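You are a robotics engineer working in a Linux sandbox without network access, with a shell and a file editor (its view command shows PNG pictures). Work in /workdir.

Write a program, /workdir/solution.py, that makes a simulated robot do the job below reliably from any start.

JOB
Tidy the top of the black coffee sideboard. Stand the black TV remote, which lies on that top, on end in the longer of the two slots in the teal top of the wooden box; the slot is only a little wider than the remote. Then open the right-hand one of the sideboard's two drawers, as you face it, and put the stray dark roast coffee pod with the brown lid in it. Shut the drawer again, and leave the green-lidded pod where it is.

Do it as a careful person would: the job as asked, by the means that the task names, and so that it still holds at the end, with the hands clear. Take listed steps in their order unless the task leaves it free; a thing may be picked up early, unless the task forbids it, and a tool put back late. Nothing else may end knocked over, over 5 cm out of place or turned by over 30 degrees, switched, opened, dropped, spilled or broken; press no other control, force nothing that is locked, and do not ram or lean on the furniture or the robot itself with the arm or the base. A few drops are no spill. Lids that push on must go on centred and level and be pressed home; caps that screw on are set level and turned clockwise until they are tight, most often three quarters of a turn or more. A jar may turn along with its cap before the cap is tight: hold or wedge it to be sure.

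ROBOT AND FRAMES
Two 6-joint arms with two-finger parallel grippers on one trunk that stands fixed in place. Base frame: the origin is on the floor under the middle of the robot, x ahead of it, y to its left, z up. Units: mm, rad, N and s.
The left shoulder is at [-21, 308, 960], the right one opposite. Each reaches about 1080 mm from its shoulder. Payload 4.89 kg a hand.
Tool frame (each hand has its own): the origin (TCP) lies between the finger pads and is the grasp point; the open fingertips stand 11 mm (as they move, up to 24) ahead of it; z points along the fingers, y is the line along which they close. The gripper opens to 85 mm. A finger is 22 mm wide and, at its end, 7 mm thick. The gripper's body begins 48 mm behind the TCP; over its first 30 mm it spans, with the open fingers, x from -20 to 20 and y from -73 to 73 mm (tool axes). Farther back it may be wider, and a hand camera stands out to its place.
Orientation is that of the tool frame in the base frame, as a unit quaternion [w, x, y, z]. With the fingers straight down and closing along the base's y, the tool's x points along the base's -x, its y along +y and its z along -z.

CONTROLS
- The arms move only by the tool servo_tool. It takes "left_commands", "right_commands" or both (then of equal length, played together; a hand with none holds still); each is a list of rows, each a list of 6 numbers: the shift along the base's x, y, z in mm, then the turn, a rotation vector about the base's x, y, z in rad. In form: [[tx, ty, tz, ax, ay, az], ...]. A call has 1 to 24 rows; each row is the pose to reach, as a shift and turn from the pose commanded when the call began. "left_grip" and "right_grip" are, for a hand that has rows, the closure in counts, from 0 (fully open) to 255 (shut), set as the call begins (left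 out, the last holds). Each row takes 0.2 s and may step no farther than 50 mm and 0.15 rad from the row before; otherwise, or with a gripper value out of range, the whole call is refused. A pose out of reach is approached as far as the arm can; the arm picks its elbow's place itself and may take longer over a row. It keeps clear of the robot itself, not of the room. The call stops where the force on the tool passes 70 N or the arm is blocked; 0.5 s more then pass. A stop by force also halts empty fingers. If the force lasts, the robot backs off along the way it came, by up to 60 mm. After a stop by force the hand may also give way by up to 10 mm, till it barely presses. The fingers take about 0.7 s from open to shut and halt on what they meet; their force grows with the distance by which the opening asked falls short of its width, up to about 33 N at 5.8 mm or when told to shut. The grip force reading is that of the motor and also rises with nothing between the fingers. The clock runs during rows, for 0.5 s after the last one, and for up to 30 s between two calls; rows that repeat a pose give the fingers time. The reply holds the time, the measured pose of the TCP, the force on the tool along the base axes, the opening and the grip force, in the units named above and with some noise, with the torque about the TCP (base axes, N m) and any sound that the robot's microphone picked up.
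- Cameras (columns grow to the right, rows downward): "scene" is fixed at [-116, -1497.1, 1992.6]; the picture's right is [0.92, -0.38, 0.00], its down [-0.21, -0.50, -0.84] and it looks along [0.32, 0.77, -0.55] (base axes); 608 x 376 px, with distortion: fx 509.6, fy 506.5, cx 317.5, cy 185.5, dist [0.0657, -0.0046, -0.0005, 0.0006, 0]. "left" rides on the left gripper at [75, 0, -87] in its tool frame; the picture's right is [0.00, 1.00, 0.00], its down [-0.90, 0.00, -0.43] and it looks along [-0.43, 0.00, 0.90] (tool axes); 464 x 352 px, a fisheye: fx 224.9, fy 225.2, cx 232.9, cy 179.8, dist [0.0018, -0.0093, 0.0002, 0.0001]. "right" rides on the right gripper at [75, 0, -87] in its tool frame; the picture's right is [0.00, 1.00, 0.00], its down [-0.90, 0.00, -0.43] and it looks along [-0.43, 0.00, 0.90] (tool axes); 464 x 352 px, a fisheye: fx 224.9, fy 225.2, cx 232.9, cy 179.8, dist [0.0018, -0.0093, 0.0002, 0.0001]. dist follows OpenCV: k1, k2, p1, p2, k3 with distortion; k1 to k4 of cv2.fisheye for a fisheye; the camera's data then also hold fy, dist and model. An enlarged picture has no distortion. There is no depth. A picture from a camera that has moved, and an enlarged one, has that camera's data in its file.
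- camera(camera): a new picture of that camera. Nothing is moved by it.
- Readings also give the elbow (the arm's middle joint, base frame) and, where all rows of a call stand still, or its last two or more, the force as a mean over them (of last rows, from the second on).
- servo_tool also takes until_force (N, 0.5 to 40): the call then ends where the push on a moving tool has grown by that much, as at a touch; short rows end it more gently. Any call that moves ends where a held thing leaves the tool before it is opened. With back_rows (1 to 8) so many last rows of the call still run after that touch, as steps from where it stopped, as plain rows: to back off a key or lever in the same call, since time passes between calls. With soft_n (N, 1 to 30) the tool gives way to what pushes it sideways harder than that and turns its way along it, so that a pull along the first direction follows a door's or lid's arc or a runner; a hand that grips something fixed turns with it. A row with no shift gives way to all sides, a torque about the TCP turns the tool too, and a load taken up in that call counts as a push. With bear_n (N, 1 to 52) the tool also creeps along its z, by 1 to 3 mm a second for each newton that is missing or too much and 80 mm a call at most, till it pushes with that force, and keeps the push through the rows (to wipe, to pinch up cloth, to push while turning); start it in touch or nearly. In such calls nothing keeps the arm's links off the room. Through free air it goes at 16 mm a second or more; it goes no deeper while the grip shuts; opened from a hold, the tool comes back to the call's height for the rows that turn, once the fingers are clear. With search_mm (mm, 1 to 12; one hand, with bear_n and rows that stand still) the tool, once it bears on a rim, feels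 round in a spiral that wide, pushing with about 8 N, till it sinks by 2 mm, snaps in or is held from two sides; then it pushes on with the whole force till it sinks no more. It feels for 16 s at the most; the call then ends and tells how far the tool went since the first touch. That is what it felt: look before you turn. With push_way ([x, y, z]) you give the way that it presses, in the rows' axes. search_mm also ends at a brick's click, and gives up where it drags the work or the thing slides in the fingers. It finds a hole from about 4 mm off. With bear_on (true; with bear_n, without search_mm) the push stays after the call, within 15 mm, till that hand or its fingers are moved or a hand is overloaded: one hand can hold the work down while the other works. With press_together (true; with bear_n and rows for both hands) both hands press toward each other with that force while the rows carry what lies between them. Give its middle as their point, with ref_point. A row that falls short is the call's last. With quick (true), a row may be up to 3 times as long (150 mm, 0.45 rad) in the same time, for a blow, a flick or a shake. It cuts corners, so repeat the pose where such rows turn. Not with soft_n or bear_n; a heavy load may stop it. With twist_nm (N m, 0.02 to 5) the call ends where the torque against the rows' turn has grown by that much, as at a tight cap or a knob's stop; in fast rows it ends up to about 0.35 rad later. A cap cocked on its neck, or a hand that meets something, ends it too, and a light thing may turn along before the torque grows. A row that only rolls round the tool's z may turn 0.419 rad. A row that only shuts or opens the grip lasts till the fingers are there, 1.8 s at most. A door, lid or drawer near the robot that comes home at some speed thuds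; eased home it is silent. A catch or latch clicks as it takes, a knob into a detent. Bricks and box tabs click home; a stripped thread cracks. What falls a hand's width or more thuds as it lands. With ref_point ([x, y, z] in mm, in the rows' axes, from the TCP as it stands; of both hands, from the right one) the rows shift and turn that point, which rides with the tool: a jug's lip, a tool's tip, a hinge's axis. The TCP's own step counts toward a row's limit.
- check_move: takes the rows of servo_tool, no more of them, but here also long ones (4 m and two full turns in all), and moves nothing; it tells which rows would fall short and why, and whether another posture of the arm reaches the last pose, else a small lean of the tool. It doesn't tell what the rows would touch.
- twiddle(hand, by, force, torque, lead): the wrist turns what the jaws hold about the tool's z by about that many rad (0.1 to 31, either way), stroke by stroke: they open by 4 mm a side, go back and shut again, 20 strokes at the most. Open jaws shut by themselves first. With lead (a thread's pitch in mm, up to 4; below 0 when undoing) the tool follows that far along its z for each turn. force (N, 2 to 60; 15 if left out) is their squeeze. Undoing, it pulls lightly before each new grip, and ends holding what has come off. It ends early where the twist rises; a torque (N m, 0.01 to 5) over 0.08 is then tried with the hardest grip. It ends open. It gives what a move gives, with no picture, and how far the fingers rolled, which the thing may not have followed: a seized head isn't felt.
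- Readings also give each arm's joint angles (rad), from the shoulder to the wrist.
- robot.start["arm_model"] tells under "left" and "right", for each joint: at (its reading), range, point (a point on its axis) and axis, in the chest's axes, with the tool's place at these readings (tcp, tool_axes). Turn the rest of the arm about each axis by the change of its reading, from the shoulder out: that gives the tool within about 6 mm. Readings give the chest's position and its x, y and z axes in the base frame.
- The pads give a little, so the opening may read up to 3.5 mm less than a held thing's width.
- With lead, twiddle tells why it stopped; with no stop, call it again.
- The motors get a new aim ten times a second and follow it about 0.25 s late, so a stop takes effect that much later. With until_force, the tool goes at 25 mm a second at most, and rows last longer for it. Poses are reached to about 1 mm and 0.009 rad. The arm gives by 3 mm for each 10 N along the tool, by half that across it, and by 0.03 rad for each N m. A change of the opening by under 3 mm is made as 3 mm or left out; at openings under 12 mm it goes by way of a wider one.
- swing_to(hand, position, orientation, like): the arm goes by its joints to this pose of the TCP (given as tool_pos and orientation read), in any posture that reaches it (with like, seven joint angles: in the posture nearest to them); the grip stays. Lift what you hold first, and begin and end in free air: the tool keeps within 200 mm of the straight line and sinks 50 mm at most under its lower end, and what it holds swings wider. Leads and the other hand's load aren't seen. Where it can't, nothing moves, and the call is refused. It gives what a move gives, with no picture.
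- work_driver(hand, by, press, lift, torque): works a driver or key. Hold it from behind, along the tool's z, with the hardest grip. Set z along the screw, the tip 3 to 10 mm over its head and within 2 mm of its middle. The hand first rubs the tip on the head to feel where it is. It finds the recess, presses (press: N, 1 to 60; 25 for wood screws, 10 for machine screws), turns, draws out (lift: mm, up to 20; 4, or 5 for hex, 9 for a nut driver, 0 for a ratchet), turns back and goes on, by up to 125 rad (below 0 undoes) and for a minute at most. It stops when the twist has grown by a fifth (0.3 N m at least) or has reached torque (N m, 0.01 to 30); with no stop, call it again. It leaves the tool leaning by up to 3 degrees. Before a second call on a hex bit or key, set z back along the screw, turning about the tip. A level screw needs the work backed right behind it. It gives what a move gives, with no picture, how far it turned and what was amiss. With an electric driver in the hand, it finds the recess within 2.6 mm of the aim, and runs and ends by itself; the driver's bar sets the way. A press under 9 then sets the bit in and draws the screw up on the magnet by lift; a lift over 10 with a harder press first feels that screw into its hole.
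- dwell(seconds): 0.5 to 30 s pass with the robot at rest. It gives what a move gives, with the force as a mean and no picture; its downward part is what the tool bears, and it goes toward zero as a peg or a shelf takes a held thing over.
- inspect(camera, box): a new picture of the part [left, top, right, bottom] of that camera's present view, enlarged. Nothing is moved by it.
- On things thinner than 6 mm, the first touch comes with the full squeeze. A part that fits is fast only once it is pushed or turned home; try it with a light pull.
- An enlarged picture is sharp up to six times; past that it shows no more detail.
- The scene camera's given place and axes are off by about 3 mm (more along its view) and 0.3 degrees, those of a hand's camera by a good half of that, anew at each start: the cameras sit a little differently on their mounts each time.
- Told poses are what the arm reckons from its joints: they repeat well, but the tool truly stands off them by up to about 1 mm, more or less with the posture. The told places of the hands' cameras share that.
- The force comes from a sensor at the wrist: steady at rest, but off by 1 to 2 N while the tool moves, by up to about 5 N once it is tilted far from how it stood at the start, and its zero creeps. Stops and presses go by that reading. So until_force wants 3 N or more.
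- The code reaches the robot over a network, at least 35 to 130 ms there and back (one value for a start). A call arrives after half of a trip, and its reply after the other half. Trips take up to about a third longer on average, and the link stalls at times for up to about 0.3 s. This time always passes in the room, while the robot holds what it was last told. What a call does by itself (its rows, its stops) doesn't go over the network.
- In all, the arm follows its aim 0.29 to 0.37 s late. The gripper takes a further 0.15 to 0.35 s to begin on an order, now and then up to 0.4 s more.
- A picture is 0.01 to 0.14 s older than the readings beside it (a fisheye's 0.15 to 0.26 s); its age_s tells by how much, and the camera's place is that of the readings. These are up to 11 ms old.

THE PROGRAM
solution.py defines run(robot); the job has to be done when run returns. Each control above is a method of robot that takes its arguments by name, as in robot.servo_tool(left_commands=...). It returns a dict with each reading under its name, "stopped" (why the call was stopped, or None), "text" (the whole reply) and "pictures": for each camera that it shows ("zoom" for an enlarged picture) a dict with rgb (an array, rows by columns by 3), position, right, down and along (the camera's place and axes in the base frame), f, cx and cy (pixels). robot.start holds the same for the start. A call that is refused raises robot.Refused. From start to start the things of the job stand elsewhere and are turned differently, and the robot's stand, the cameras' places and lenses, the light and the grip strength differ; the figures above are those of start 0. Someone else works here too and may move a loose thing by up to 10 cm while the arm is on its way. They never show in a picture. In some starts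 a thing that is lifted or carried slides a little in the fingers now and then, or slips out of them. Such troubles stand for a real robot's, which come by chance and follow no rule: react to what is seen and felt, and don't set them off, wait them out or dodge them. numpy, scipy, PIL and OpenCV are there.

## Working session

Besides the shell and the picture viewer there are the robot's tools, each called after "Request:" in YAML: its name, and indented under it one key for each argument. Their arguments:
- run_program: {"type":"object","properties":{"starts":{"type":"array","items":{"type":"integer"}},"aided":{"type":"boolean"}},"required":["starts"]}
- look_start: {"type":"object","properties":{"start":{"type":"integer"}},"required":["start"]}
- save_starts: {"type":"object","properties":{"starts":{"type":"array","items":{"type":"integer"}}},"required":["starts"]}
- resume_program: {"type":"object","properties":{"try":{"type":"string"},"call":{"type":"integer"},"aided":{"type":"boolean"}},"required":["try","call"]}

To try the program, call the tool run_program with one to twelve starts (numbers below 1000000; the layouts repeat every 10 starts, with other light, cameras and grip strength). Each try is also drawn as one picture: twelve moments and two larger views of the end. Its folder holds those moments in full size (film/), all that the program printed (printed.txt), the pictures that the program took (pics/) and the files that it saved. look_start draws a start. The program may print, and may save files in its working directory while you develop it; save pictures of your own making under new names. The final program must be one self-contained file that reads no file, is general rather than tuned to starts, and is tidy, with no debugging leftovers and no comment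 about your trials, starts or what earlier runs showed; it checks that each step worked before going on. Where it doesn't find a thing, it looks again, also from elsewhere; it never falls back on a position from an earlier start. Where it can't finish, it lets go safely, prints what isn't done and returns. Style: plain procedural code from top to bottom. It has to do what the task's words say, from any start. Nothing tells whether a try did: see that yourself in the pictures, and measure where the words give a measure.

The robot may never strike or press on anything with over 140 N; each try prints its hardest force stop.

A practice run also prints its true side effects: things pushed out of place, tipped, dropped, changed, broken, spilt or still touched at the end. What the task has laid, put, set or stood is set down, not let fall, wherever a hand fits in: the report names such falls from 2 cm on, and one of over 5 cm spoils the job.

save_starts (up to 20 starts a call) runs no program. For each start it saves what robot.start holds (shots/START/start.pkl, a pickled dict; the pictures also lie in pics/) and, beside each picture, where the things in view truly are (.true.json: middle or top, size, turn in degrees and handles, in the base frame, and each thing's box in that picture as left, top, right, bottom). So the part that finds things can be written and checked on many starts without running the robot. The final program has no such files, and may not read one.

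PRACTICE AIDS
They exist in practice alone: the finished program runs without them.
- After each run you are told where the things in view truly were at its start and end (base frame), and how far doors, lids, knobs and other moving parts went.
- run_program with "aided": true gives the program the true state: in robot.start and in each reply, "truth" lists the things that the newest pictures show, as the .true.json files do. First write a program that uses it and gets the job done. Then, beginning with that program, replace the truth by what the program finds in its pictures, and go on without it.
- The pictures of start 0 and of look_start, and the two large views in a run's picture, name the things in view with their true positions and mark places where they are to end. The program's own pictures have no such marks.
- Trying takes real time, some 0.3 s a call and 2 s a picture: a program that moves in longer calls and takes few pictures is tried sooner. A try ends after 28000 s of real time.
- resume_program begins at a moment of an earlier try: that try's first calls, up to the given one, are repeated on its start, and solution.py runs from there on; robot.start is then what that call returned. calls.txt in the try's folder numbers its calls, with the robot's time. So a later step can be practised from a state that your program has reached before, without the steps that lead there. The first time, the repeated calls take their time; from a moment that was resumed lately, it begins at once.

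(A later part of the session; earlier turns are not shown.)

View /workdir/pics/a.png

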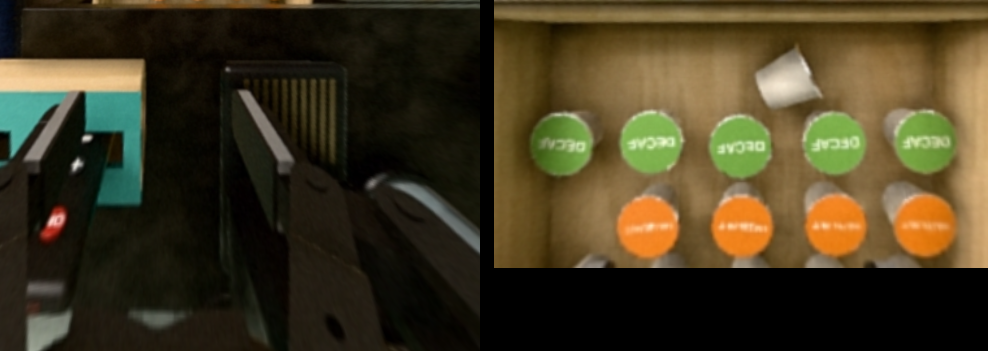

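```bash
cd /workdir && cat build.sh && cat src/a_head.py src/b_math.py src/c_vision.py
```

```text
#!/bin/bash
# build.sh [extra parts]
cd /workdir
cat src/a_head.py src/b_math.py src/c_vision.py src/d_motion.py src/e_steps.py > final.py
cp final.py vis.py
cat final.py "$@" > solution.py
python3 -m py_compile solution.py && wc -l final.py
"""Tidy the coffee sideboard: remote into the long slot, stray pod into the right-hand drawer.

The right arm does the work and finds everything with its hand camera. Lengths are in mm and
angles in degrees. A hand pose is [x, y, z, yaw, tilt]: the fingers always close along a level
line; at tilt 0 they point down, at tilt 90 they point along the yaw with the camera below.
"""
from contextlib import suppress
from functools import partial
from itertools import chain, permutations, product
from types import SimpleNamespace

import cv2
import numpy as np
from numpy.linalg import norm
from scipy.spatial.transform import Rotation

UP = np.array([0.0, 0.0, 1.0])

# Sizes of the things.
REMOTE_LENGTH, REMOTE_WIDTH, REMOTE_THICKNESS = 170.0, 46.0, 17.0
POWER_ALONG, PLUS_ALONG, MINUS_ALONG = 55.0, 15.6, -11.6  # the keys' marks, from the remote's middle
MARK_ABOVE, MARK_SIZE, POWER_KEY_SIZE = 11.0, 10.5, 18.3
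BOX_LENGTH, BOX_WIDTH, BOX_HEIGHT, SLOT_DEPTH = 200.0, 110.0, 77.0, 71.0
POD_SIZE, POD_HEIGHT = 49.0, 42.0
KNOB_SIZE, KNOB_SPACING, KNOB_BELOW_TOP = 30.0, 420.0, 105.0

# Blocks to keep clear of, by two corners (inward, left, up) from the right-hand drawer's knob.
SIDEBOARD = [((22, -260, -815), (444, 680, 105))]
FIXTURES = [((457, -1000, -815), (600, 1000, 1000)),  # wall
            ((217, 15, 105), (364, 295, 365)),        # brewer
            ((72, 15, 250), (317, 165, 403)),         # its head
            ((89, 15, 105), (217, 165, 132)),         # its drip tray
            ((422, -28, 105), (457, 12, 270))]        # its plug
DRAWER = [((24, -205, -80), (42, 205, 66)),           # front
          ((42, -195, -60), (300, -180, 46)),         # right side
          ((42, 180, -60), (300, 195, 46)),           # left side
          ((122, -180, -44), (300, 180, -2))]         # rows of pods
DRAWER_FLOOR = -44.0
DRAWER_PULL = 205.0

# The hands.
LEFT_REST = np.array([410.0, 190.0, 1200.0, 0.0, 0.0])
RIGHT_REST = np.array([430.0, -280.0, 1180.0, 0.0, 0.0])
YAW_LIMIT = 166.0
OPENING = 70.0
FINGER_REACH = 21.2  # of the fingertips beyond the TCP, when closed on the remote or the pod
HAND_BALLS = np.array(  # x, y, z and radius, in the tool frame, of balls that cover the open hand
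    [(x, side * y, z, radius) for x in (-7, 7) for side in (-1, 1) for y, z, radius in
     ((39, 11, 5), (39, 1, 5), (39, -9, 5), (42, -19, 8), (54, -32, 13), (56, -56, 13), (56, -88, 14), (20, -68, 20))]
    + [(81, 0, -98, 26), (55, 0, -120, 18), (-36, 0, -96, 27), (-36, 0, -112, 27)]
    + [(0, 0, z, 40) for z in range(-115, -180, -20)] + [(0, 0, z, 46) for z in range(-190, -275, -20)])


class Trouble(Exception):
    """A step did not work out."""


# ---------------------------------------------------------------- geometry

def unit(vector):
    return vector / norm(vector)


def turn(yaw):
    return Rotation.from_euler('z', yaw, degrees=True).as_matrix()


def attitude(yaw, tilt):
    """The tool's axes as columns."""
    return Rotation.from_euler('ZY', [yaw, 180 - tilt], degrees=True).as_matrix()


def angle(rise, run):
    return np.degrees(np.arctan2(rise, run))


def pose(place, yaw, tilt):
    return np.r_[place, yaw, tilt]


def shifted(hand, shift):
    return hand + np.r_[shift, 0, 0]


def beside(thing, inward, left, up):
    """A point given in the level axes of a thing that has a place and a yaw."""
    return thing.place + turn(thing.yaw) @ [inward, left, up]


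def seen_from(thing, points):
    """The reverse of beside: how far inward, left and up of the thing the points lie."""
    return (points - thing.place) @ turn(thing.yaw)


def block(thing, low, high):
    """A block, or a level area, between two corners given beside a thing."""
    low, high = np.array(low), np.array(high)
    return SimpleNamespace(place=beside(thing, *(low + high) / 2), yaw=thing.yaw, half=(high - low) / 2)


def distance_to(solid, points):
    """How far the points lie outside a block; below zero inside it."""
    over = np.abs(seen_from(solid, points)) - solid.half
    return norm(np.maximum(over, 0), axis=-1) + np.minimum(over.max(axis=-1), 0)


def path(poses, step):
    """Poses along the straight legs between the given ones, at most step mm and 7 degrees apart."""
    between = []
    for begin, end in zip(poses, poses[1:]):
        count = max(norm((end - begin)[:3]) / step, norm((end - begin)[3:]) / 7, 1)
        between.extend(np.linspace(begin, end, int(np.ceil(count)) + 1)[1:])
    return between


# ---------------------------------------------------------------- pictures

def camera_axes(picture):
    return np.array([picture['right'], picture['down'], picture['along']])


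def fisheye_stretch(picture, off_axis):
    return 1 + sum(k * off_axis ** (2 * n + 2) for n, k in enumerate(picture['dist']))


def rays(picture, pixels):
    """Unit directions in the base frame through pixels of a hand camera's picture."""
    flat = (np.reshape(pixels, (-1, 2)) - [picture['cx'], picture['cy']]) / [picture['f'], picture['fy']]
    radius = np.maximum(norm(flat, axis=1), 1e-9)
    off_axis = radius
    for _ in range(5):
        off_axis = radius / fisheye_stretch(picture, off_axis)
    return np.c_[flat * (np.sin(off_axis) / radius)[:, None], np.cos(off_axis)] @ camera_axes(picture)


def project(picture, points):
    """Pixels at which points of the base frame show."""
    local = (points - picture['position']) @ camera_axes(picture).T
    radius = np.maximum(norm(local[..., :2], axis=-1), 1e-9)
    off_axis = np.arctan2(radius, local[..., 2])
    flat = local[..., :2] * (off_axis * fisheye_stretch(picture, off_axis) / radius)[..., None]
    return flat * [picture['f'], picture['fy']] + [picture['cx'], picture['cy']]


def on_level(picture, pixels, height):
    """Points where the pixels' rays meet a level plane."""
    ways = rays(picture, pixels)
    return picture['position'] + ways * (height - picture['position'][2]) / np.minimum(ways[:, 2:], -0.02)


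def level_view(picture, area, above=0):
    """The plane at some height over a level area, at 1 mm a pixel: its colours and its points."""
    inward, left = np.mgrid[-area.half[0]:area.half[0], -area.half[1]:area.half[1]]
    points = area.place + np.dstack([inward, left, 0 * left + above]) @ turn(area.yaw).T
    where = project(picture, points).astype(np.float32)
    return cv2.remap(picture['rgb'], where, None, cv2.INTER_LINEAR), points


def channels(rgb):
    return cv2.split(cv2.GaussianBlur(rgb.astype(np.float32), (0, 0), 0.7))


def disc(size):
    size = int(size) // 2 * 2 + 1
    return cv2.getStructuringElement(cv2.MORPH_ELLIPSE, (size, size))


def morph(image, operation, size):
    return cv2.morphologyEx(image.astype(np.float32), operation, disc(size))


def share_within(mask, size):
    """For each pixel, the share of the disc round it that the mask covers."""
    return cv2.filter2D(mask.astype(np.float32), -1, disc(size) / disc(size).sum())


def outlines(mask, least_area):
    """Outer outlines of a mask's patches, largest first."""
    found = cv2.findContours(mask.astype(np.uint8), cv2.RETR_EXTERNAL, cv2.CHAIN_APPROX_NONE)[0]
    return sorted((c for c in found if cv2.contourArea(c) >= least_area), key=cv2.contourArea, reverse=True)


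def filled(outline, shape):
    return cv2.drawContours(np.zeros(shape[:2], np.uint8), [outline], -1, 1, -1) > 0


def diameter(outline):
    return 2 * cv2.minEnclosingCircle(outline)[1] + 1


def roundness(outline):
    return cv2.contourArea(outline) / (np.pi / 4 * (diameter(outline) - 1) ** 2)


def centre_of(weights):
    sums = cv2.moments(weights.astype(np.float32))
    return np.array([sums['m10'], sums['m01']]) / max(sums['m00'], 1e-9)


def rectangle(points):
    """Middle, length, width and yaw of the smallest level rectangle round the points."""
    (x, y), (first, second), yaw = cv2.minAreaRect(points[:, :2].astype(np.float32))
    if first < second:
        first, second, yaw = second, first, yaw + 90
    return np.array([x, y, points[0, 2]]), first, second, yaw


# ---------------------------------------------------------------- finding things in a picture

def teal(rgb):
    red, green, blue = channels(rgb)
    return (green - red > 0.25 * green) & (blue > 0.7 * green) & (blue < 1.2 * green) & (green > 60)


def see_box(picture):
    """The middle of the box's top and of its longer slot, with the yaw across them."""
    mask = teal(picture['rgb'])
    eye = picture['position']
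    for outline in outlines(mask, 600):
        length = rectangle(on_level(picture, outline, eye[2] - 100))[1]
        height = eye[2] - 100 * BOX_LENGTH / length
        middle, _, width, yaw = rectangle(on_level(picture, outline, height))
        slots = [rectangle(on_level(picture, hole, height))
                 for hole in outlines(filled(outline, mask.shape) & ~mask, 40)[:2]]
        if abs(width - BOX_WIDTH) < 12 and len(slots) == 2:
            across = yaw % 180 - 90
            long_slot = max(slots, key=lambda slot: slot[1])[0]
            return SimpleNamespace(place=middle, yaw=across, slot=SimpleNamespace(place=long_slot, yaw=across))
    return None


def white_marks(whiteness, key_size):
    """Centre and size of each bright mark on a dark ground that is no larger than a key."""
    bright = morph(whiteness, cv2.MORPH_TOPHAT, 1.3 * key_size)
    peak = morph(bright, cv2.MORPH_DILATE, key_size)
    marks = []
    for outline in outlines((bright > 0.5 * peak) & (peak > 60), 0.03 * key_size ** 2):
        near = morph(filled(outline, bright.shape), cv2.MORPH_DILATE, 3)
        marks.append((centre_of(near * np.maximum(bright - 0.25 * peak, 0)), diameter(outline)))
    return marks


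def see_remote(picture, facing=UP):
    """The remote's middle and its axis toward the red power key, from the marks on its three keys."""
    red, green, blue = channels(picture['rgb'])
    whiteness = np.minimum(green, blue)
    reddish = (red - green > np.maximum(25, 0.3 * red)) & (abs(green - blue) < 0.3 * (red - green))
    span = POWER_ALONG - MINUS_ALONG
    shares = np.array([PLUS_ALONG - MINUS_ALONG, POWER_ALONG - PLUS_ALONG]) / span
    best, least_misfit = None, 1.0
    for outline in outlines(morph(reddish, cv2.MORPH_CLOSE, 5), 20)[:8]:
        hull = cv2.convexHull(outline)
        size = diameter(hull)
        if size > 70 or roundness(hull) < 0.35:
            continue
        key = morph(filled(hull, red.shape), cv2.MORPH_ERODE, 0.15 * size) > 0
        ground, lettering = np.percentile(whiteness[key], [20, 98])
        power = centre_of(key * np.maximum(whiteness - (0.7 * ground + 0.3 * lettering), 0))
        marks = [mark for mark in white_marks(whiteness, size) if size < norm(mark[0] - power) < 7 * size]
        for (plus, plus_size), (minus, minus_size) in permutations(marks, 2):
            # Three points on a line at known spacings fix that line in space.
            ways = rays(picture, [power, plus, minus])
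            mix = np.linalg.lstsq(ways[::2].T, ways[1], rcond=None)[0]
            if mix.min() <= 0:
                continue
            ends = ways[::2] * (mix / shares)[:, None]
            points = np.array([ends[0], ways[1], ends[1]]) * span / norm(ends[0] - ends[1])
            bend = norm(shares @ points[::2] - points[1])
            sizes = norm(points, axis=1) * [size, plus_size, minus_size] / picture['f']
            misfit = norm([bend / 2, *np.log(sizes / [POWER_KEY_SIZE, MARK_SIZE, MARK_SIZE]) / [0.25, 0.4, 0.4]])
            axis = unit(points[0] - points[2])
            if misfit < least_misfit and abs(axis @ facing) < 0.9:
                face = unit(facing - (facing @ axis) * axis)
                middle = picture['position'] + points[1] - PLUS_ALONG * axis - MARK_ABOVE * face
                best, least_misfit = SimpleNamespace(place=middle, axis=axis), misfit
    return best


def ruddiness(red, green, blue):
    """About 0.35 for wood and brass, 0.5 for brown and orange, whatever the brightness."""
    return (red - green) / np.maximum(red - blue, 1)


def see_knobs(picture, height):
    """The places of round brass things of a knob's size on a dark ground, at the knobs' height."""
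    red, green, blue = channels(picture['rgb'])
    brass = (red > 45) & (green > 0.5 * red) & (green < 0.95 * red) & (blue < 0.6 * red)
    knobs = []
    for outline in outlines(morph(brass, cv2.MORPH_OPEN, 3), 30):
        hull = cv2.convexHull(outline)
        inside = filled(hull, red.shape)
        place = on_level(picture, centre_of(inside), height)[0]
        size = diameter(hull) * norm(place - picture['position']) / picture['f']
        if abs(size / KNOB_SIZE - 1) < 0.3 and roundness(hull) > 0.5:
            around = (morph(inside, cv2.MORPH_DILATE, 0.7 * diameter(hull)) > 0) & ~inside
            if (np.median(red[around]) < 0.5 * np.median(red[inside])
                    and np.median(ruddiness(red, green, blue)[inside]) < 0.47):
                knobs.append(place)
    return knobs


def see_drawers(picture, height):
    """The right-hand one of the pair of knobs, and the yaw into the sideboard."""
    for right, left in permutations(see_knobs(picture, height), 2):
        yaw = angle(right[0] - left[0], left[1] - right[1])
        if abs(norm(left - right) - KNOB_SPACING) < 25 and abs(yaw) < 30:
            return SimpleNamespace(place=right, yaw=yaw)
    return None


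def see_knob(picture, front, out):
    """The knob on the right-hand drawer's line of travel that is nearest to where it is expected."""
    knobs = [knob for knob in see_knobs(picture, front.place[2]) if abs(seen_from(front, knob)[1]) < 25]
    return min(knobs, key=lambda knob: abs(seen_from(front, knob)[0] + out), default=None)


def see_upright_pods(picture, area):
    """The pod that stands in a level area, known by its lid: a brown disc with bright lettering."""
    rgb, points = level_view(picture, area, POD_HEIGHT)
    red, green, blue = channels(rgb)
    brown = (red > 40) & (green > 0.4 * red) & (green < 0.78 * red) & (ruddiness(red, green, blue) > 0.41)
    lid = morph(brown, cv2.MORPH_CLOSE, 13) > 0
    lettering = lid & (red > 1.22 * morph(red, cv2.MORPH_OPEN, 13)) & (morph(blue, cv2.MORPH_TOPHAT, 13) > 25)
    score = share_within(lettering, 0.7 * POD_SIZE) * (share_within(lid, 0.85 * POD_SIZE) > 0.95)
    if score.max() > 0.25:
        middle = points[score == score.max()][0]
        for _ in range(3):
            middle = points[lid & (norm(points - middle, axis=2) < 0.55 * POD_SIZE)].mean(axis=0)
        yield SimpleNamespace(place=middle - POD_HEIGHT * UP, upright=True)


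def see_toppled_pods(picture, area):
    """Pods in a level area whose white cup is not hidden under its lid."""
    rgb, points = level_view(picture, area, POD_SIZE / 2)
    red, green, blue = channels(rgb)
    white = (green > 100) & (blue > 0.68 * red) & (red > 0.85 * green)
    for outline in outlines(morph(white, cv2.MORPH_OPEN, 21), 800):
        if diameter(outline) < 1.5 * POD_SIZE:
            cup = points[filled(outline, red.shape)]
            yield SimpleNamespace(place=cup.mean(axis=0) - POD_SIZE / 2 * UP, upright=False)


def bare_wood(rgb):
    red, green, blue = channels(rgb)
    return (red > green) & (blue < 0.7 * red) & (ruddiness(red, green, blue) < 0.46)
```

```bash
cd /workdir && cat src/d_motion.py src/z_dev.py dev.py
```

```text
# ---------------------------------------------------------------- moving the hand

def tool_axes(job, side='right'):
    w, x, y, z = job.reading[side + '_orientation']
    return Rotation.from_quat([x, y, z, w]).as_matrix()


def present_pose(job, side='right'):
    axes = tool_axes(job, side)
    yaw = angle(-axes[0, 1], axes[1, 1])
    ahead, _, up = axes[:, 2] @ turn(yaw)
    return pose(job.reading[side + '_tool_pos'], yaw, angle(ahead, -up))


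def servo(job, goals, step, side='right', **options):
    """Pass through the poses in straight lines; tells why the hand stopped on the way, if it did."""
    poses = path([present_pose(job, side), *goals], step)
    for first in range(0, len(poses), 24):
        place, axes = present_pose(job, side)[:3], tool_axes(job, side)
        rows = [np.r_[hand[:3] - place, Rotation.from_matrix(attitude(*hand[3:]) @ axes.T).as_rotvec()].tolist()
                for hand in poses[first:first + 24]]
        job.reading = job.robot.servo_tool(**{side + '_commands': rows}, **options)
        if job.reading['stopped']:
            return job.reading['stopped']
    return None


def move(job, *goals, step=30, side='right'):
    """A move through free air."""
    stopped = servo(job, goals, step, side)
    if stopped or norm(present_pose(job, side) - goals[-1]) > 15:
        raise Trouble(stopped or 'the hand fell short of its goal')


def clearance(job, poses, ignoring=()):
    """The least gap between the hand, at any of the poses, and the things in the room."""
    poses = np.array(poses)
    axes = Rotation.from_euler('ZY', poses[:, 3:] * [1, -1] + [0, 180], degrees=True).as_matrix()
    centres = poses[:, None, :3] + HAND_BALLS[:, :3] @ axes.transpose(0, 2, 1)
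    return min(((distance_to(solid, centres) - HAND_BALLS[:, 3]).min()
                for name, solids in job.room.items() if name not in ignoring for solid in solids), default=np.inf)


def travel(job, goal):
    """Take the empty hand to a pose by the simplest route that keeps clear of the room."""
    begin = present_pose(job)
    raised = [shifted(hand, max(RIGHT_REST[2] - hand[2], 0) * UP) for hand in (begin, goal)]
    resting = [pose(RIGHT_REST[:3], *hand[3:]) for hand in (begin, goal)]
    routes = [[goal], [*raised, goal], [*resting, goal], [raised[0], *resting, raised[1], goal]]
    move(job, *max(routes, key=lambda route: min(clearance(job, path([begin, *route], 15)), 15)), step=40)


def look(job):
    job.reading = job.robot.dwell(seconds=0.5)
    return job.robot.camera(camera='right')['pictures']['right']


def search(job, vantages, see):
    """Look from one vantage after the other till see finds something in the picture."""
    for vantage in vantages:
        travel(job, vantage)
        found = see(look(job))
        if found is not None:
            return found
    return None


def vantages_beside(thing, *views):
    """Hand poses for views given as (inward, left, up, yaw, tilt) beside a thing."""
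    return [pose(beside(thing, *view[:3]), thing.yaw + view[3], view[4]) for view in views]


# ---------------------------------------------------------------- gripping

def grip(job, opening):
    job.asked = opening
    job.reading = job.robot.servo_tool(right_commands=[[0.0] * 6], right_grip=round(255 * (1 - opening / 85)))


def holding(job):
    return job.asked < OPENING and job.reading['right_opening'] > job.asked + 2


def check_grip(job):
    if not holding(job):
        raise Trouble('it slipped out of the fingers')


def close_on(job, grasp, width, opening):
    """Feel down to a grasp and ask for the opening; the fingers have to halt at about the width."""
    servo(job, [grasp], 6, until_force=8)
    if norm(present_pose(job) - grasp) > 8:
        raise Trouble('the fingers met something on their way')
    grip(job, opening)
    if not holding(job) or abs(job.reading['right_opening'] - width) > 8:
        raise Trouble('the fingers did not close on it')


def hover_over(job, thing, see, grasps, rate):
    """Come down over a loose thing in two stages, looking at each, and follow it if it has moved.

    Returns the thing as last seen and the best of its grasps.
    """
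    grip(job, OPENING)
    height, choice = None, None
    for _ in range(7):
        if height is None:
            height, choice = 90, np.argmax([rate(thing, grasp) for grasp in grasps(thing)])
        aim = grasps(thing)[choice]
        if clearance(job, [aim], ignoring=('sideboard', 'pod')) < -3:
            raise Trouble('there is no room for the hand')
        travel(job, shifted(aim, height * UP))
        thing = see(look(job))
        if thing is None:
            break
        if norm(grasps(thing)[choice] - aim) > 10:
            height = None
        elif height > 30:
            height = 30
        else:
            return thing, grasps(thing)[choice]
    raise Trouble('it is no longer where it was seen')


def set_down(job, goal):
    """Lower what is held till a touch is felt twice at one height; tells how far above the goal that is."""
    servo(job, [shifted(goal, 14 * UP)], 6, until_force=6)
    before = np.inf
    check_grip(job)
    while servo(job, [shifted(goal, -15 * UP)], 1, until_force=4):
        check_grip(job)
        above = present_pose(job)[2] - goal[2]
        if before - above < 1.5:
            return above
        before = above
    return np.inf


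def release(job):
    """Open the fingers and draw them back."""
    grip(job, OPENING)
    move(job, shifted(present_pose(job), 40 * UP - 50 * tool_axes(job)[:, 2]), step=15)


def let_go_safely(job):
    """Put down anything loose that is still held, and leave whatever the fingers are near."""
    job.reading = job.robot.dwell(seconds=1)
    if holding(job) and job.reading['right_opening'] > KNOB_SIZE + 4:
        servo(job, [shifted(present_pose(job), -220 * UP)], 4, until_force=5)
    if present_pose(job)[2] < RIGHT_REST[2] - 50 or job.asked < OPENING:
        release(job)




# ================= development logging
import pickle, sys, traceback, time
_OUT = open('out.txt', 'w')
_LOG = []
_TRUTH = {}
def _say(*a): print(*a, file=_OUT, flush=True)
def _r(v): return np.round(np.array(v, float), 1).tolist()
def look(job):
    job.reading = job.robot.dwell(seconds=0.5)
    r = job.robot.camera(camera='right')
    f = sys._getframe(1); names = []
    while f and len(names) < 3: names.append(f.f_code.co_name); f = f.f_back
    t = r.get('truth'); t = t if isinstance(t, list) else (t or {}).get('things', [])
    _LOG.append(dict(tag='<'.join(names), pic=r['pictures']['right'], truth=t, reading={k: v for k, v in job.reading.items() if k not in ('pictures', 'truth')}))
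    keep = {'tv remote': 'R', 'dark roast coffee pod': 'P'}
    _say(f"{job.reading['clock']:.0f} look{len(_LOG)-1}", '<'.join(names), np.round(present_pose(job)).astype(int).tolist(),
         *[f"{keep[x['name']]}{[int(c) for c in x['centre']]}/{x['yaw']:.0f}/{x['tilt']}" for x in t if x['name'] in keep],
         *[f"D{x['now']:.0f}" for x in t if x['name'] == 'coffee pod drawer'])
    return r['pictures']['right']
_servo = servo
def servo(job, goals, step, side='right', **options):
    s = _servo(job, goals, step, side, **options)
    heard = [l for l in job.reading['text'].split('\n') if 'heard' in l]
    if s or heard or options:
        _say(f"{job.reading['clock']:.0f}   servo", sys._getframe(1).f_code.co_name, options, 'off', _r(present_pose(job, side) - goals[-1]), 'F', job.reading['right_force'], 'w', job.reading['right_opening'], (s or '')[:40], heard)
    return s
def _wrap(name, show):
    f = globals()[name]
    def g(*a, **k):
        v = f(*a, **k); _say('     ', name, show(v, *a)); return v
    globals()[name] = g
_wrap('find_box', lambda v, job: (_r(job.box.slot.place), _r(job.box.yaw)))
_wrap('place_sideboard', lambda v, job, fr: (_r(fr.place), _r(fr.yaw)))
_wrap('find_knob', lambda v, job: (_r(v), _r(job.out)))
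_wrap('find_pod', lambda v, job: v and (_r(v.place), v.upright))
_wrap('hover_over', lambda v, job, *a: (_r(v[0].place), _r(v[1]), 'clear', _r(clearance(job, [v[1]], ('sideboard', 'pod')))))
_wrap('measure_hold', lambda v, job, h: (_r(v.foot), _r(v.tilt), 'SAME' if v is h else ''))
_wrap('grip', lambda v, job, o: (o, job.reading['right_opening'], job.reading['right_finger_force']))
_wrap('set_down', lambda v, *a: _r(v))
_wrap('remote_stands', lambda v, *a: v)
_wrap('pod_in_drawer', lambda v, *a: v)
_attempt = attempt
def attempt(job, step, tries, task):
    def logged(job):
        _say('STEP', task)
        try: step(job)
        except Exception as e:
            _say('TROUBLE', repr(e)[:150]); print(f"{job.reading['clock']:.0f}", task[:12], repr(e)[-75:-30] if 'left the' not in repr(e) else 'slip'); raise
    return _attempt(job, logged, tries, task)
_run = run
def run(robot):
    try: _run(robot)
    except Exception: _say(traceback.format_exc()); raise
    finally: pickle.dump(_LOG, open('log.pkl', 'wb'))
import pickle,glob,numpy as np,cv2
from PIL import Image
np.set_printoptions(precision=1,suppress=True,linewidth=200)
def logs(pat):
    for f in sorted(glob.glob(f'runs/{pat}/log.pkl')):
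        yield f.split('/')[1],pickle.load(open(f,'rb'))
def things(l):
    t=l['truth']
    return t if isinstance(t,list) else (t or {}).get('things',[])
def thing(l,n):
    for t in things(l):
        if t['name']==n: return t
def sheet(ims,n,out='pics/a.png',g=1):
    h=max(i.shape[0] for i in ims); w=max(i.shape[1] for i in ims)
    im=np.zeros((h*((len(ims)+n-1)//n),w*n,3),np.uint8)
    for k,i in enumerate(ims): im[k//n*h:k//n*h+i.shape[0],k%n*w:k%n*w+i.shape[1]]=i if i.ndim==3 else i[...,None]
    Image.fromarray((255*(im/255)**g).astype(np.uint8)).save(out)
```

```bash
cd /workdir && cat src/e_steps.py
```

```text
# ---------------------------------------------------------------- getting to know the room

def find_box(job):
    """Find the box from afar, then measure it from above."""
    box = search(job, [shifted(RIGHT_REST, shift) for shift in ((0, 0, 0), (40, -120, 0), (-30, 120, 0))], see_box)
    if box is not None:
        box = search(job, vantages_beside(box, (70, 0, 140, 0, 0), (40, -20, 180, 0, 0), (0, 0, 200, 0, 0)), see_box)
    if box is None:
        raise Trouble('the box is not to be seen')
    job.box, job.top = box, box.place[2] - BOX_HEIGHT
    job.room['box'] = [block(box, (-BOX_WIDTH / 2, -BOX_LENGTH / 2, -BOX_HEIGHT), (BOX_WIDTH / 2, BOX_LENGTH / 2, 0))]


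def place_sideboard(job, front):
    job.front = front
    job.room['sideboard'] = [block(front, *corners) for corners in SIDEBOARD]
    job.room['fixtures'] = [block(front, *corners) for corners in FIXTURES]
    place_drawer(job, front.place)


def place_drawer(job, knob):
    job.out = -seen_from(job.front, knob)[0]
    job.drawer = SimpleNamespace(place=beside(job.front, -job.out, 0, 0), yaw=job.front.yaw)
    job.room['drawer'] = [block(job.drawer, *corners) for corners in DRAWER]


def survey(job):
    """Move the left hand aside; find the box, the right-hand drawer and the stray pod."""
    move(job, LEFT_REST, side='left')
    find_box(job)
    travel(job, RIGHT_REST)
    vantages = vantages_beside(job.box, (-250, 240, 20, 15, 25), (-270, 280, 0, 10, 35), (-240, 160, 50, 30, 25))
    front = search(job, vantages, lambda picture: see_drawers(picture, job.top - KNOB_BELOW_TOP))
    if front is None:
        raise Trouble('the knobs of the drawers are not to be seen')
    place_sideboard(job, front)
    place_sideboard(job, SimpleNamespace(place=find_knob(job), yaw=front.yaw))
    find_pod(job)


# ---------------------------------------------------------------- the remote

def hold_of(hand, remote):
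    """How the remote sits in the hand: its free end in the tool frame, and the hand's tilt when it is level."""
    axes = attitude(*hand[3:])
    way = remote.axis @ axes
    way *= np.sign(way[0])
    foot = (remote.place - hand[:3]) @ axes + REMOTE_LENGTH / 2 * way
    return SimpleNamespace(foot=foot * [1, 0, 1], tilt=angle(-way[2], way[0]))


def measure_hold(job, hold):
    """The hold as the camera shows it now; the former one if the keys don't show."""
    remote = see_remote(look(job), facing=-tool_axes(job)[:, 2])
    check_grip(job)
    return hold if remote is None else hold_of(present_pose(job), remote)


def carrying(hold, foot, yaw, incline):
    """The hand's pose with the remote's free end at foot and its other end raised by incline."""
    return pose(foot - attitude(yaw, incline + hold.tilt) @ hold.foot, yaw, incline + hold.tilt)


def seated(job, hold, inward=0, left=0):
    return carrying(hold, beside(job.box.slot, 1.5 + inward, left, -SLOT_DEPTH), job.box.yaw, 90)


def behind_box(job, hold, yaw, lift, incline):
    """The hand's pose with the remote over the free part of the top, where it can be turned round."""
    middle = beside(job.box.slot, 162, 0, REMOTE_THICKNESS / 2 + lift - BOX_HEIGHT)
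    return carrying(hold, middle - REMOTE_LENGTH / 2 * turn(yaw)[:, 0], yaw, incline)


def turning(job, hold, yaw, final_yaw, lift):
    return [behind_box(job, hold, between, lift, max(-hold.tilt, 0)) for between in np.linspace(yaw, final_yaw, 7)]


def remote_grasps(remote):
    """Grasps across the remote near either end, with the other end on the camera's side."""
    grasps = []
    for way, reach, lean in product((remote.axis, -remote.axis), (35, 40), (0, -10, -20, 10)):
        yaw, incline = angle(way[1], way[0]), angle(way[2], norm(way[:2]))
        face = -attitude(yaw, incline)[:, 2]
        sine, cosine = np.sin(np.radians(lean)), np.cos(np.radians(lean))
        above = FINGER_REACH * cosine + 11 * abs(sine) + 2.5 - REMOTE_THICKNESS / 2
        grasps.append(pose(remote.place + (reach - 14 * sine) * way + above * face, yaw, incline + lean))
    return grasps


def rate_remote_grasp(job, remote, grasp):
    """Room for the hand counts first, at the remote and at the slot; then an upright hand."""
    if abs(grasp[3]) > YAW_LIMIT:
        return -np.inf
    hold = hold_of(grasp, remote)
    taking = clearance(job, path([shifted(grasp, 90 * UP), grasp], 30), ignoring=('sideboard', 'remote'))
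    standing = clearance(job, [seated(job, hold)], ignoring=('remote',))
    power_key_up = remote.axis @ turn(grasp[3])[:, 0] > 0
    return min(taking, 20) + 0.5 * np.clip(standing, 0, 15) - 0.2 * abs(hold.tilt) - 0.1 * hold.foot[0] + 2 * power_key_up


def pick_remote(job):
    """Take the remote and turn it square to the box; returns the hold and its height over the top."""
    vantages = vantages_beside(job.box.slot, (150, 0, 135, 0, 0), (150, 0, 170, -90, 0), (150, -20, 170, 90, 0),
                               (40, -30, 200, 0, 0), (80, 50, 200, 0, 0), (-120, 0, 200, 0, 0))
    remote = search(job, vantages, see_remote)
    if remote is None:
        raise Trouble('the remote is not to be seen')
    job.room['remote'] = []
    remote, grasp = hover_over(job, remote, see_remote, remote_grasps, partial(rate_remote_grasp, job))
    close_on(job, grasp, REMOTE_WIDTH, 30)
    job.room['remote'] = [block(job.box.slot, (-15, -25, 0), (15, 25, REMOTE_LENGTH - SLOT_DEPTH + 4))]
    hold = measure_hold(job, hold_of(grasp, remote))
    flat_behind_box = remote.place[2] < job.top + 22 and seen_from(job.box, remote.place)[0] > BOX_WIDTH / 2 + 15
    lift = 20 if flat_behind_box else BOX_HEIGHT + 35
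    move(job, shifted(grasp, lift * UP), *turning(job, hold, grasp[3], job.box.yaw, lift), step=20)
    return measure_hold(job, hold), lift


def fits(job, hold):
    return clearance(job, [seated(job, hold)], ignoring=('remote',)) > 2


def lower_into_slot(job, hold):
    """From above the slot, feel the remote down to its floor; tells whether it got there."""
    above = (SLOT_DEPTH + 22) * UP
    for offset in ((0, 0), (0, 0), (6, 0), (-6, 0), (0, 8), (0, -8)):
        hold = measure_hold(job, hold)
        if not fits(job, hold):
            break
        seat = seated(job, hold, *offset)
        move(job, shifted(seat, above))
        if set_down(job, seat) < 12:
            return True
        move(job, shifted(seat, above), step=10)
    return False


def lay_remote_down(job, hold, lift):
    yaw = max(job.box.yaw + np.array([0, 90, -90]),
              key=lambda yaw: min(clearance(job, [behind_box(job, hold, yaw, 0, 0)], ignoring=('sideboard',)), 20))
    move(job, *turning(job, hold, job.box.yaw, yaw, lift), behind_box(job, hold, yaw, 20, 0), step=20)
    set_down(job, behind_box(job, hold, yaw, 0, 0))
    release(job)


def remote_stands(job):
    """Whether the remote sticks up out of the slot: then it hides the teal behind it, but only from the front."""
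    before, behind = (block(job.box.slot, (inward, -12, 0), (inward + 16, 12, 0)) for inward in (-45, 29))
    from_front, from_back = vantages_beside(job.box.slot, (-65, 0, 190, 0, 0), (135, 0, 190, 0, 0))
    travel(job, from_front)
    picture = look(job)
    if teal(level_view(picture, before)[0]).mean() < 0.5 or teal(level_view(picture, behind)[0]).mean() > 0.5:
        return False
    travel(job, from_back)
    return teal(level_view(look(job), behind)[0]).mean() > 0.5


def stand_remote(job):
    if job.room.get('remote') and remote_stands(job):
        return
    hold, lift = pick_remote(job)
    if fits(job, hold):
        # The remote leans back till it is over the slot, so that it would fall on its back if it slipped.
        lowest = REMOTE_THICKNESS / 2 + lift - BOX_HEIGHT
        raising = [carrying(hold, beside(job.box.slot, inward, 0, max(up, lowest)), job.box.yaw, incline)
                   for inward, up, incline in ((80, -48, 35), (78, 25, 60), (0, 22, 90))]
        move(job, *raising, step=20)
        if lower_into_slot(job, hold):
            release(job)
            if not remote_stands(job):
                raise Trouble('it does not show in the slot')
            return
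        move(job, *raising[::-1], step=20)
    lay_remote_down(job, hold, lift)
    find_box(job)
    raise Trouble('it would not go into the slot')


# ---------------------------------------------------------------- the drawer

def knob_grasp(job):
    return pose(beside(job.drawer, -5, 0, 7), job.front.yaw, 35)


def find_knob(job):
    """Look at the right-hand knob from close by, and note how far its drawer stands out."""
    for _ in range(3):
        expected = job.out
        vantages = vantages_beside(job.drawer, (-30, 0, 97, 0, 35), (-50, 0, 130, 0, 35), (-40, -50, 110, 15, 40))
        knob = search(job, vantages, lambda picture: see_knob(picture, job.front, expected))
        if knob is None:
            break
        place_drawer(job, knob)
        if abs(job.out - expected) < 15:
            return knob
    raise Trouble('the knob is not to be seen')


def take_knob(job):
    grip(job, OPENING)
    find_knob(job)
    close_on(job, knob_grasp(job), KNOB_SIZE, 15)


def slide_drawer(job, out, step, **options):
    grasp = shifted(knob_grasp(job), (job.out - out) * turn(job.front.yaw)[:, 0])
    servo(job, [grasp], step, **options)


def leave_knob(job):
    """Let go of the knob and look where it has stayed."""
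    place_drawer(job, present_pose(job)[:3] + job.drawer.place - knob_grasp(job)[:3])
    grip(job, OPENING)
    move(job, shifted(present_pose(job), turn(job.front.yaw) @ [-25, 0, 90]))
    find_knob(job)


def open_drawer(job):
    take_knob(job)
    slide_drawer(job, DRAWER_PULL, 10, soft_n=6)
    leave_knob(job)
    if job.out < DRAWER_PULL - 15:
        raise Trouble('it did not come out far enough')


def shut_drawer(job):
    take_knob(job)
    if job.out > 15:
        slide_drawer(job, 15, 10, soft_n=6)
    slide_drawer(job, -15, 1, until_force=15)
    leave_knob(job)
    if job.out > 4:
        raise Trouble('it still stands out')


# ---------------------------------------------------------------- the pod

def see_pod(job, picture, area):
    """The stray pod in a level area; a toppled one counts only once it has been in the hand."""
    pods = chain(see_upright_pods(picture, area), see_toppled_pods(picture, area) if job.pod_taken else ())
    solids = job.room['fixtures'] + job.room['box']
    return next((pod for pod in pods if all(distance_to(solid, pod.place + 10 * UP) > 5 for solid in solids)), None)


def see_pod_on_top(job, picture):
    return see_pod(job, picture, block(job.front, (5, -270, KNOB_BELOW_TOP), (444, 330, KNOB_BELOW_TOP)))


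def find_pod(job):
    vantages = vantages_beside(job.front, (30, -70, 310, 0, 0), (0, -160, 340, 0, 10), (-40, 60, 320, 0, 10),
                               (200, -100, 360, 0, 0), (330, -140, 340, 0, 0))
    pod = search(job, vantages, partial(see_pod_on_top, job))
    job.room['pod'] = [] if pod is None else [
        block(SimpleNamespace(place=pod.place, yaw=0), (-22, -22, 0), (22, 22, POD_HEIGHT))]
    return pod


def drawer_vantages(job):
    return vantages_beside(job.drawer, (140, 0, 190, 0, 0), (140, -90, 210, 0, 0), (140, 80, 210, 0, 0))


def see_free_spot(job, picture):
    """A bare spot on the drawer's floor between its front and the rows of pods."""
    for left in (0, -60, 60, -110, 110):
        spot = block(job.drawer, (57, left - 45, DRAWER_FLOOR), (107, left + 45, DRAWER_FLOOR))
        if bare_wood(level_view(picture, spot, POD_HEIGHT)[0]).mean() > 0.85:
            return spot.place
    return None


def pod_in_drawer(job):
    floor = block(job.drawer, (35, -190, DRAWER_FLOOR), (job.out + 40, 190, DRAWER_FLOOR))
    return search(job, drawer_vantages(job), lambda picture: see_pod(job, picture, floor)) is not None


def pod_grasps(pod):
    above = POD_HEIGHT + 3 if pod.upright else FINGER_REACH + 12
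    return [pose(pod.place + above * UP, yaw, tilt)
            for yaw, tilt in product(range(-150, 151, 10), (0, -10, 10, -20, 20))]


def pod_placing(job, spot, pod, grasp):
    """The hand's pose with the pod down on the spot, and the room that the hand has there."""
    placings = [pose(spot + grasp[:3] - pod.place, job.front.yaw + yaw, grasp[4]) for yaw in (0, -165, 165)]
    rooms = [clearance(job, path([shifted(hand, 90 * UP), hand], 30), ignoring=('pod',)) for hand in placings]
    return max(zip(placings, rooms), key=lambda pair: min(pair[1], 12) - 0.02 * abs(pair[0][3] - grasp[3]))


def pod_exit(job, grasp):
    """The hand's pose once the pod has been drawn off the top's front edge."""
    return shifted(grasp, turn(job.front.yaw) @ [-55 - seen_from(job.front, grasp[:3])[0], 0, 20])


def rate_pod_grasp(job, spot, pod, grasp):
    """Room for the hand counts first, on the top and in the drawer; then an upright hand and little turning."""
    route = [shifted(grasp, 90 * UP), grasp, shifted(grasp, 20 * UP), pod_exit(job, grasp)]
    taking = clearance(job, path(route, 30), ignoring=('sideboard', 'pod'))
    placing, room = pod_placing(job, spot, pod, grasp)
    return (min(taking, room + 8, 20) - 0.2 * abs(grasp[4])
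            - 0.01 * abs(grasp[3]) - 0.02 * abs(placing[3] - grasp[3]))


def stow_pod(job):
    if job.out < DRAWER_PULL - 15:
        raise Trouble('the drawer is not open')
    spot = search(job, drawer_vantages(job), partial(see_free_spot, job))
    pod = find_pod(job)
    if pod is None and job.pod_taken and pod_in_drawer(job):
        return
    if pod is None or spot is None:
        raise Trouble('the pod is not to be seen' if pod is None else 'the drawer has no room for it')
    pod, grasp = hover_over(job, pod, partial(see_pod_on_top, job), pod_grasps, partial(rate_pod_grasp, job, spot))
    job.pod_taken, job.room['pod'] = True, []
    width = POD_SIZE if pod.upright else POD_HEIGHT
    close_on(job, grasp, width, width - 7)
    placing = pod_placing(job, spot, pod, grasp)[0]
    move(job, shifted(grasp, 20 * UP), pod_exit(job, grasp), shifted(placing, 110 * UP), step=20)
    check_grip(job)
    if set_down(job, placing) > 20:
        raise Trouble('it did not reach the floor of the drawer')
    release(job)
    if not pod_in_drawer(job):
        raise Trouble('it does not show in the drawer')


# ---------------------------------------------------------------- the job

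def attempt(job, step, tries, task):
    """Try a step till it has worked; say so if it hasn't."""
    for _ in range(tries):
        try:
            step(job)
            return True
        except (Trouble, job.robot.Refused) as trouble:
            reason = trouble
        with suppress(Trouble, job.robot.Refused):
            let_go_safely(job)
    print(f'Not done: {task} ({reason}).')
    return False


def run(robot):
    job = SimpleNamespace(robot=robot, reading=robot.start, asked=85, room={}, pod_taken=False)
    if not attempt(job, survey, 2, 'the whole job'):
        return
    attempt(job, stand_remote, 15, 'stand the remote in the slot')
    attempt(job, open_drawer, 3, 'open the right-hand drawer')
    attempt(job, stow_pod, 10, 'put the pod in the drawer')
    if job.out > 4:
        attempt(job, shut_drawer, 3, 'shut the drawer')
    attempt(job, lambda job: travel(job, RIGHT_REST), 2, 'take the hand clear')
```

```bash
cd /workdir && cat t6.py && python3 t6.py '00[78]*' ; cat runs/008_start4/out.txt | cut -c1-220 | tail -60
```

```text
import re,glob,sys,numpy as np
np.set_printoptions(precision=1,suppress=True,linewidth=200)
B=[];K=[];F=[];O=[]
for f in sorted(glob.glob('runs/%s/out.txt'%sys.argv[1])):
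    t=open(f).read()
    b=eval(re.search(r'find_box (.*)',t)[1]); fr=eval(re.search(r'place_sideboard (.*)',t)[1]); k=[eval(x) for x in re.findall(r'find_knob (.*)',t)]
    D=re.findall(r'find_knob.* D(-?\d+)',t)
    B.append([*(np.array(b[0])-[630,-261,997]),b[1],*(np.array(fr[0])-[483,-120,815])[:2],fr[1],*(np.array(k[0][0])-[483,-120,815])[:2],k[1][1],k[2][1]-(int(D[2]) if len(D)>2 else np.nan),k[-1][1]])
print('slot xyz yaw | pair xy yaw | knob xy | out2 outopen outshut');B=np.array(B);print(B);print(np.nanmean(B,0));print(np.nanstd(B,0))
slot xyz yaw | pair xy yaw | knob xy | out2 outopen outshut
[[-0.1 -2.5  2.9  0.  -1.6 -1.9 -0.3 -5.1 -1.2 -1.5 -1.5 -1.4]
 [-0.9 -2.3  1.2  0.1 -1.3 -1.6  0.3 -2.6 -1.4  0.3  0.1 -0.8]
 [-0.2 -2.5  3.6  0.3 -0.9 -0.6  0.6 -2.9 -1.2  1.9  1.3  1.6]
 [-0.1 -2.5  2.9  0.  -1.6 -1.9 -0.3 -5.1 -1.2 -1.4 -1.8 -1.3]
 [-1.3 -3.3  3.8  0.1 -1.  -3.2 -0.2 -5.5 -1.8 -0.9 -2.2 -1.9]
 [ 0.3 -2.2  4.4 -0.  -1.8 -1.6  0.  -4.3 -1.   0.1 -1.3  0.7]
 [ 1.  -1.7  1.6 -0.2  0.3 -2.2 -0.4 -0.9 -1.1  0.1  0.3  0.7]
 [-1.7 -1.8  2.6 -0.  -2.8 -0.9 -0.1 -6.  -0.6 -1.  -0.6 -0.7]
 [ 2.2 -4.  -0.5  0.   1.8 -2.5 -0.2  2.8 -3.1  0.4  0.9  0.8]
 [ 1.  -3.   5.2 -0.2  0.2 -2.5 -0.4 -3.9 -1.4 -0.3 -0.8 -0.2]
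 [-2.2 -3.1  2.9 -0.1 -4.4 -3.2 -0.3 -6.  -2.3  0.1  0.3 -0.6]]
[-0.2 -2.6  2.8 -0.  -1.2 -2.  -0.1 -3.6 -1.5 -0.2 -0.5 -0.3]
[1.2 0.6 1.5 0.1 1.6 0.8 0.3 2.5 0.7 0.9 1.1 1. ]
169 look23 search<stow_pod<logged [417, -121, 1008, 0, 0] R[627, -263, 1012]/-90/90 P[383, -82, 790]/-160/80 D201
172 look24 search<find_pod<g [507, -191, 1127, 0, 0] R[627, -263, 1012]/-90/90 P[383, -82, 790]/-160/80 D201
      find_pod ([896.0, -335.3, 922.6], False)
      grip (70.0, 70.3, 0.1)
TROUBLE Trouble('there is no room for the hand')
      grip (70.0, 70.3, 0.0)
STEP put the pod in the drawer
181 look25 search<stow_pod<logged [417, -120, 1008, 0, 0] R[627, -263, 1012]/-90/90 P[383, -82, 790]/-160/80 D201
184 look26 search<find_pod<g [506, -191, 1128, 0, 0] R[627, -263, 1012]/-90/90 P[383, -82, 790]/-160/80 D201
      find_pod ([896.7, -335.4, 922.6], False)
      grip (70.0, 70.3, 0.1)
TROUBLE Trouble('there is no room for the hand')
      grip (70.0, 70.3, 0.2)
STEP put the pod in the drawer
193 look27 search<stow_pod<logged [417, -120, 1008, 0, 0] R[627, -263, 1012]/-90/90 P[383, -82, 790]/-160/80 D201
196 look28 search<find_pod<g [506, -191, 1127, 0, 0] R[627, -263, 1012]/-90/90 P[383, -82, 790]/-160/80 D201
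      find_pod ([894.5, -336.2, 922.6], False)
      grip (70.0, 70.3, 0.0)
TROUBLE Trouble('there is no room for the hand')
      grip (70.0, 70.3, 0.0)
STEP put the pod in the drawer
204 look29 search<stow_pod<logged [416, -120, 1008, 0, 0] R[627, -263, 1012]/-90/90 P[383, -82, 790]/-160/80 D201
207 look30 search<find_pod<g [507, -191, 1127, 0, 0] R[627, -263, 1012]/-90/90 P[383, -82, 790]/-160/80 D201
      find_pod ([897.9, -335.9, 922.6], False)
      grip (70.0, 70.3, 0.0)
TROUBLE Trouble('there is no room for the hand')
      grip (70.0, 70.3, 0.1)
STEP put the pod in the drawer
216 look31 search<stow_pod<logged [416, -121, 1008, 0, 0] R[627, -263, 1012]/-90/90 P[383, -82, 790]/-160/80 D201
220 look32 search<find_pod<g [507, -191, 1128, 0, 0] R[627, -263, 1012]/-90/90 P[383, -82, 790]/-160/80 D201
      find_pod ([893.9, -335.6, 922.6], False)
      grip (70.0, 70.3, 0.0)
TROUBLE Trouble('there is no room for the hand')
      grip (70.0, 70.3, 0.1)
STEP put the pod in the drawer
228 look33 search<stow_pod<logged [417, -120, 1008, 0, 0] R[627, -263, 1012]/-90/90 P[383, -82, 790]/-160/80 D201
231 look34 search<find_pod<g [507, -191, 1127, 0, 0] R[627, -263, 1012]/-90/90 P[383, -82, 790]/-160/80 D201
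      find_pod ([896.2, -334.1, 922.6], False)
      grip (70.0, 70.3, 0.2)
TROUBLE Trouble('there is no room for the hand')
      grip (70.0, 70.3, 0.0)
STEP put the pod in the drawer
240 look35 search<stow_pod<logged [417, -121, 1007, 0, 0] R[627, -263, 1012]/-90/90 P[383, -82, 790]/-160/80 D201
243 look36 search<find_pod<g [507, -191, 1127, 0, 0] R[627, -263, 1012]/-90/90 P[383, -82, 790]/-160/80 D201
      find_pod ([895.6, -334.2, 922.6], False)
      grip (70.0, 70.3, 0.1)
TROUBLE Trouble('there is no room for the hand')
      grip (70.0, 70.3, 0.0)
STEP shut the drawer
      grip (70.0, 70.3, 0.1)
254 look37 search<find_knob<g [247, -121, 915, 0, 35] R[627, -263, 1012]/-90/90 P[383, -82, 790]/-160/80 D201
      find_knob ([277.0, -120.4, 817.6], 200.0)
259   servo close_on {'until_force': 8} off [-0.0, 0.7, 0.1, -0.1, 0.0] F [-0.6, -0.1, 1.0] w 70.3  []
      grip (15, 29.6, 44.0)
265   servo slide_drawer {'soft_n': 6} off [-4.5, 0.5, 0.2, 1.1, -0.4] F [-13.8, 2.1, 0.5] w 29.6  []
272   servo slide_drawer {'until_force': 15} off [-12.5, 0.8, -0.2, 0.1, 0.0] F [-1.7, 5.8, 0.5] w 29.6 stopped in row 5 (right hand): the force []
      grip (70.0, 70.3, 0.0)
278 look38 search<find_knob<g [450, -120, 915, 0, 35] R[627, -263, 1012]/-90/90 P[585, -82, 790]/-160/80 D0
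      find_knob ([477.7, -120.6, 817.6], -0.7)
STEP take the hand clear
```

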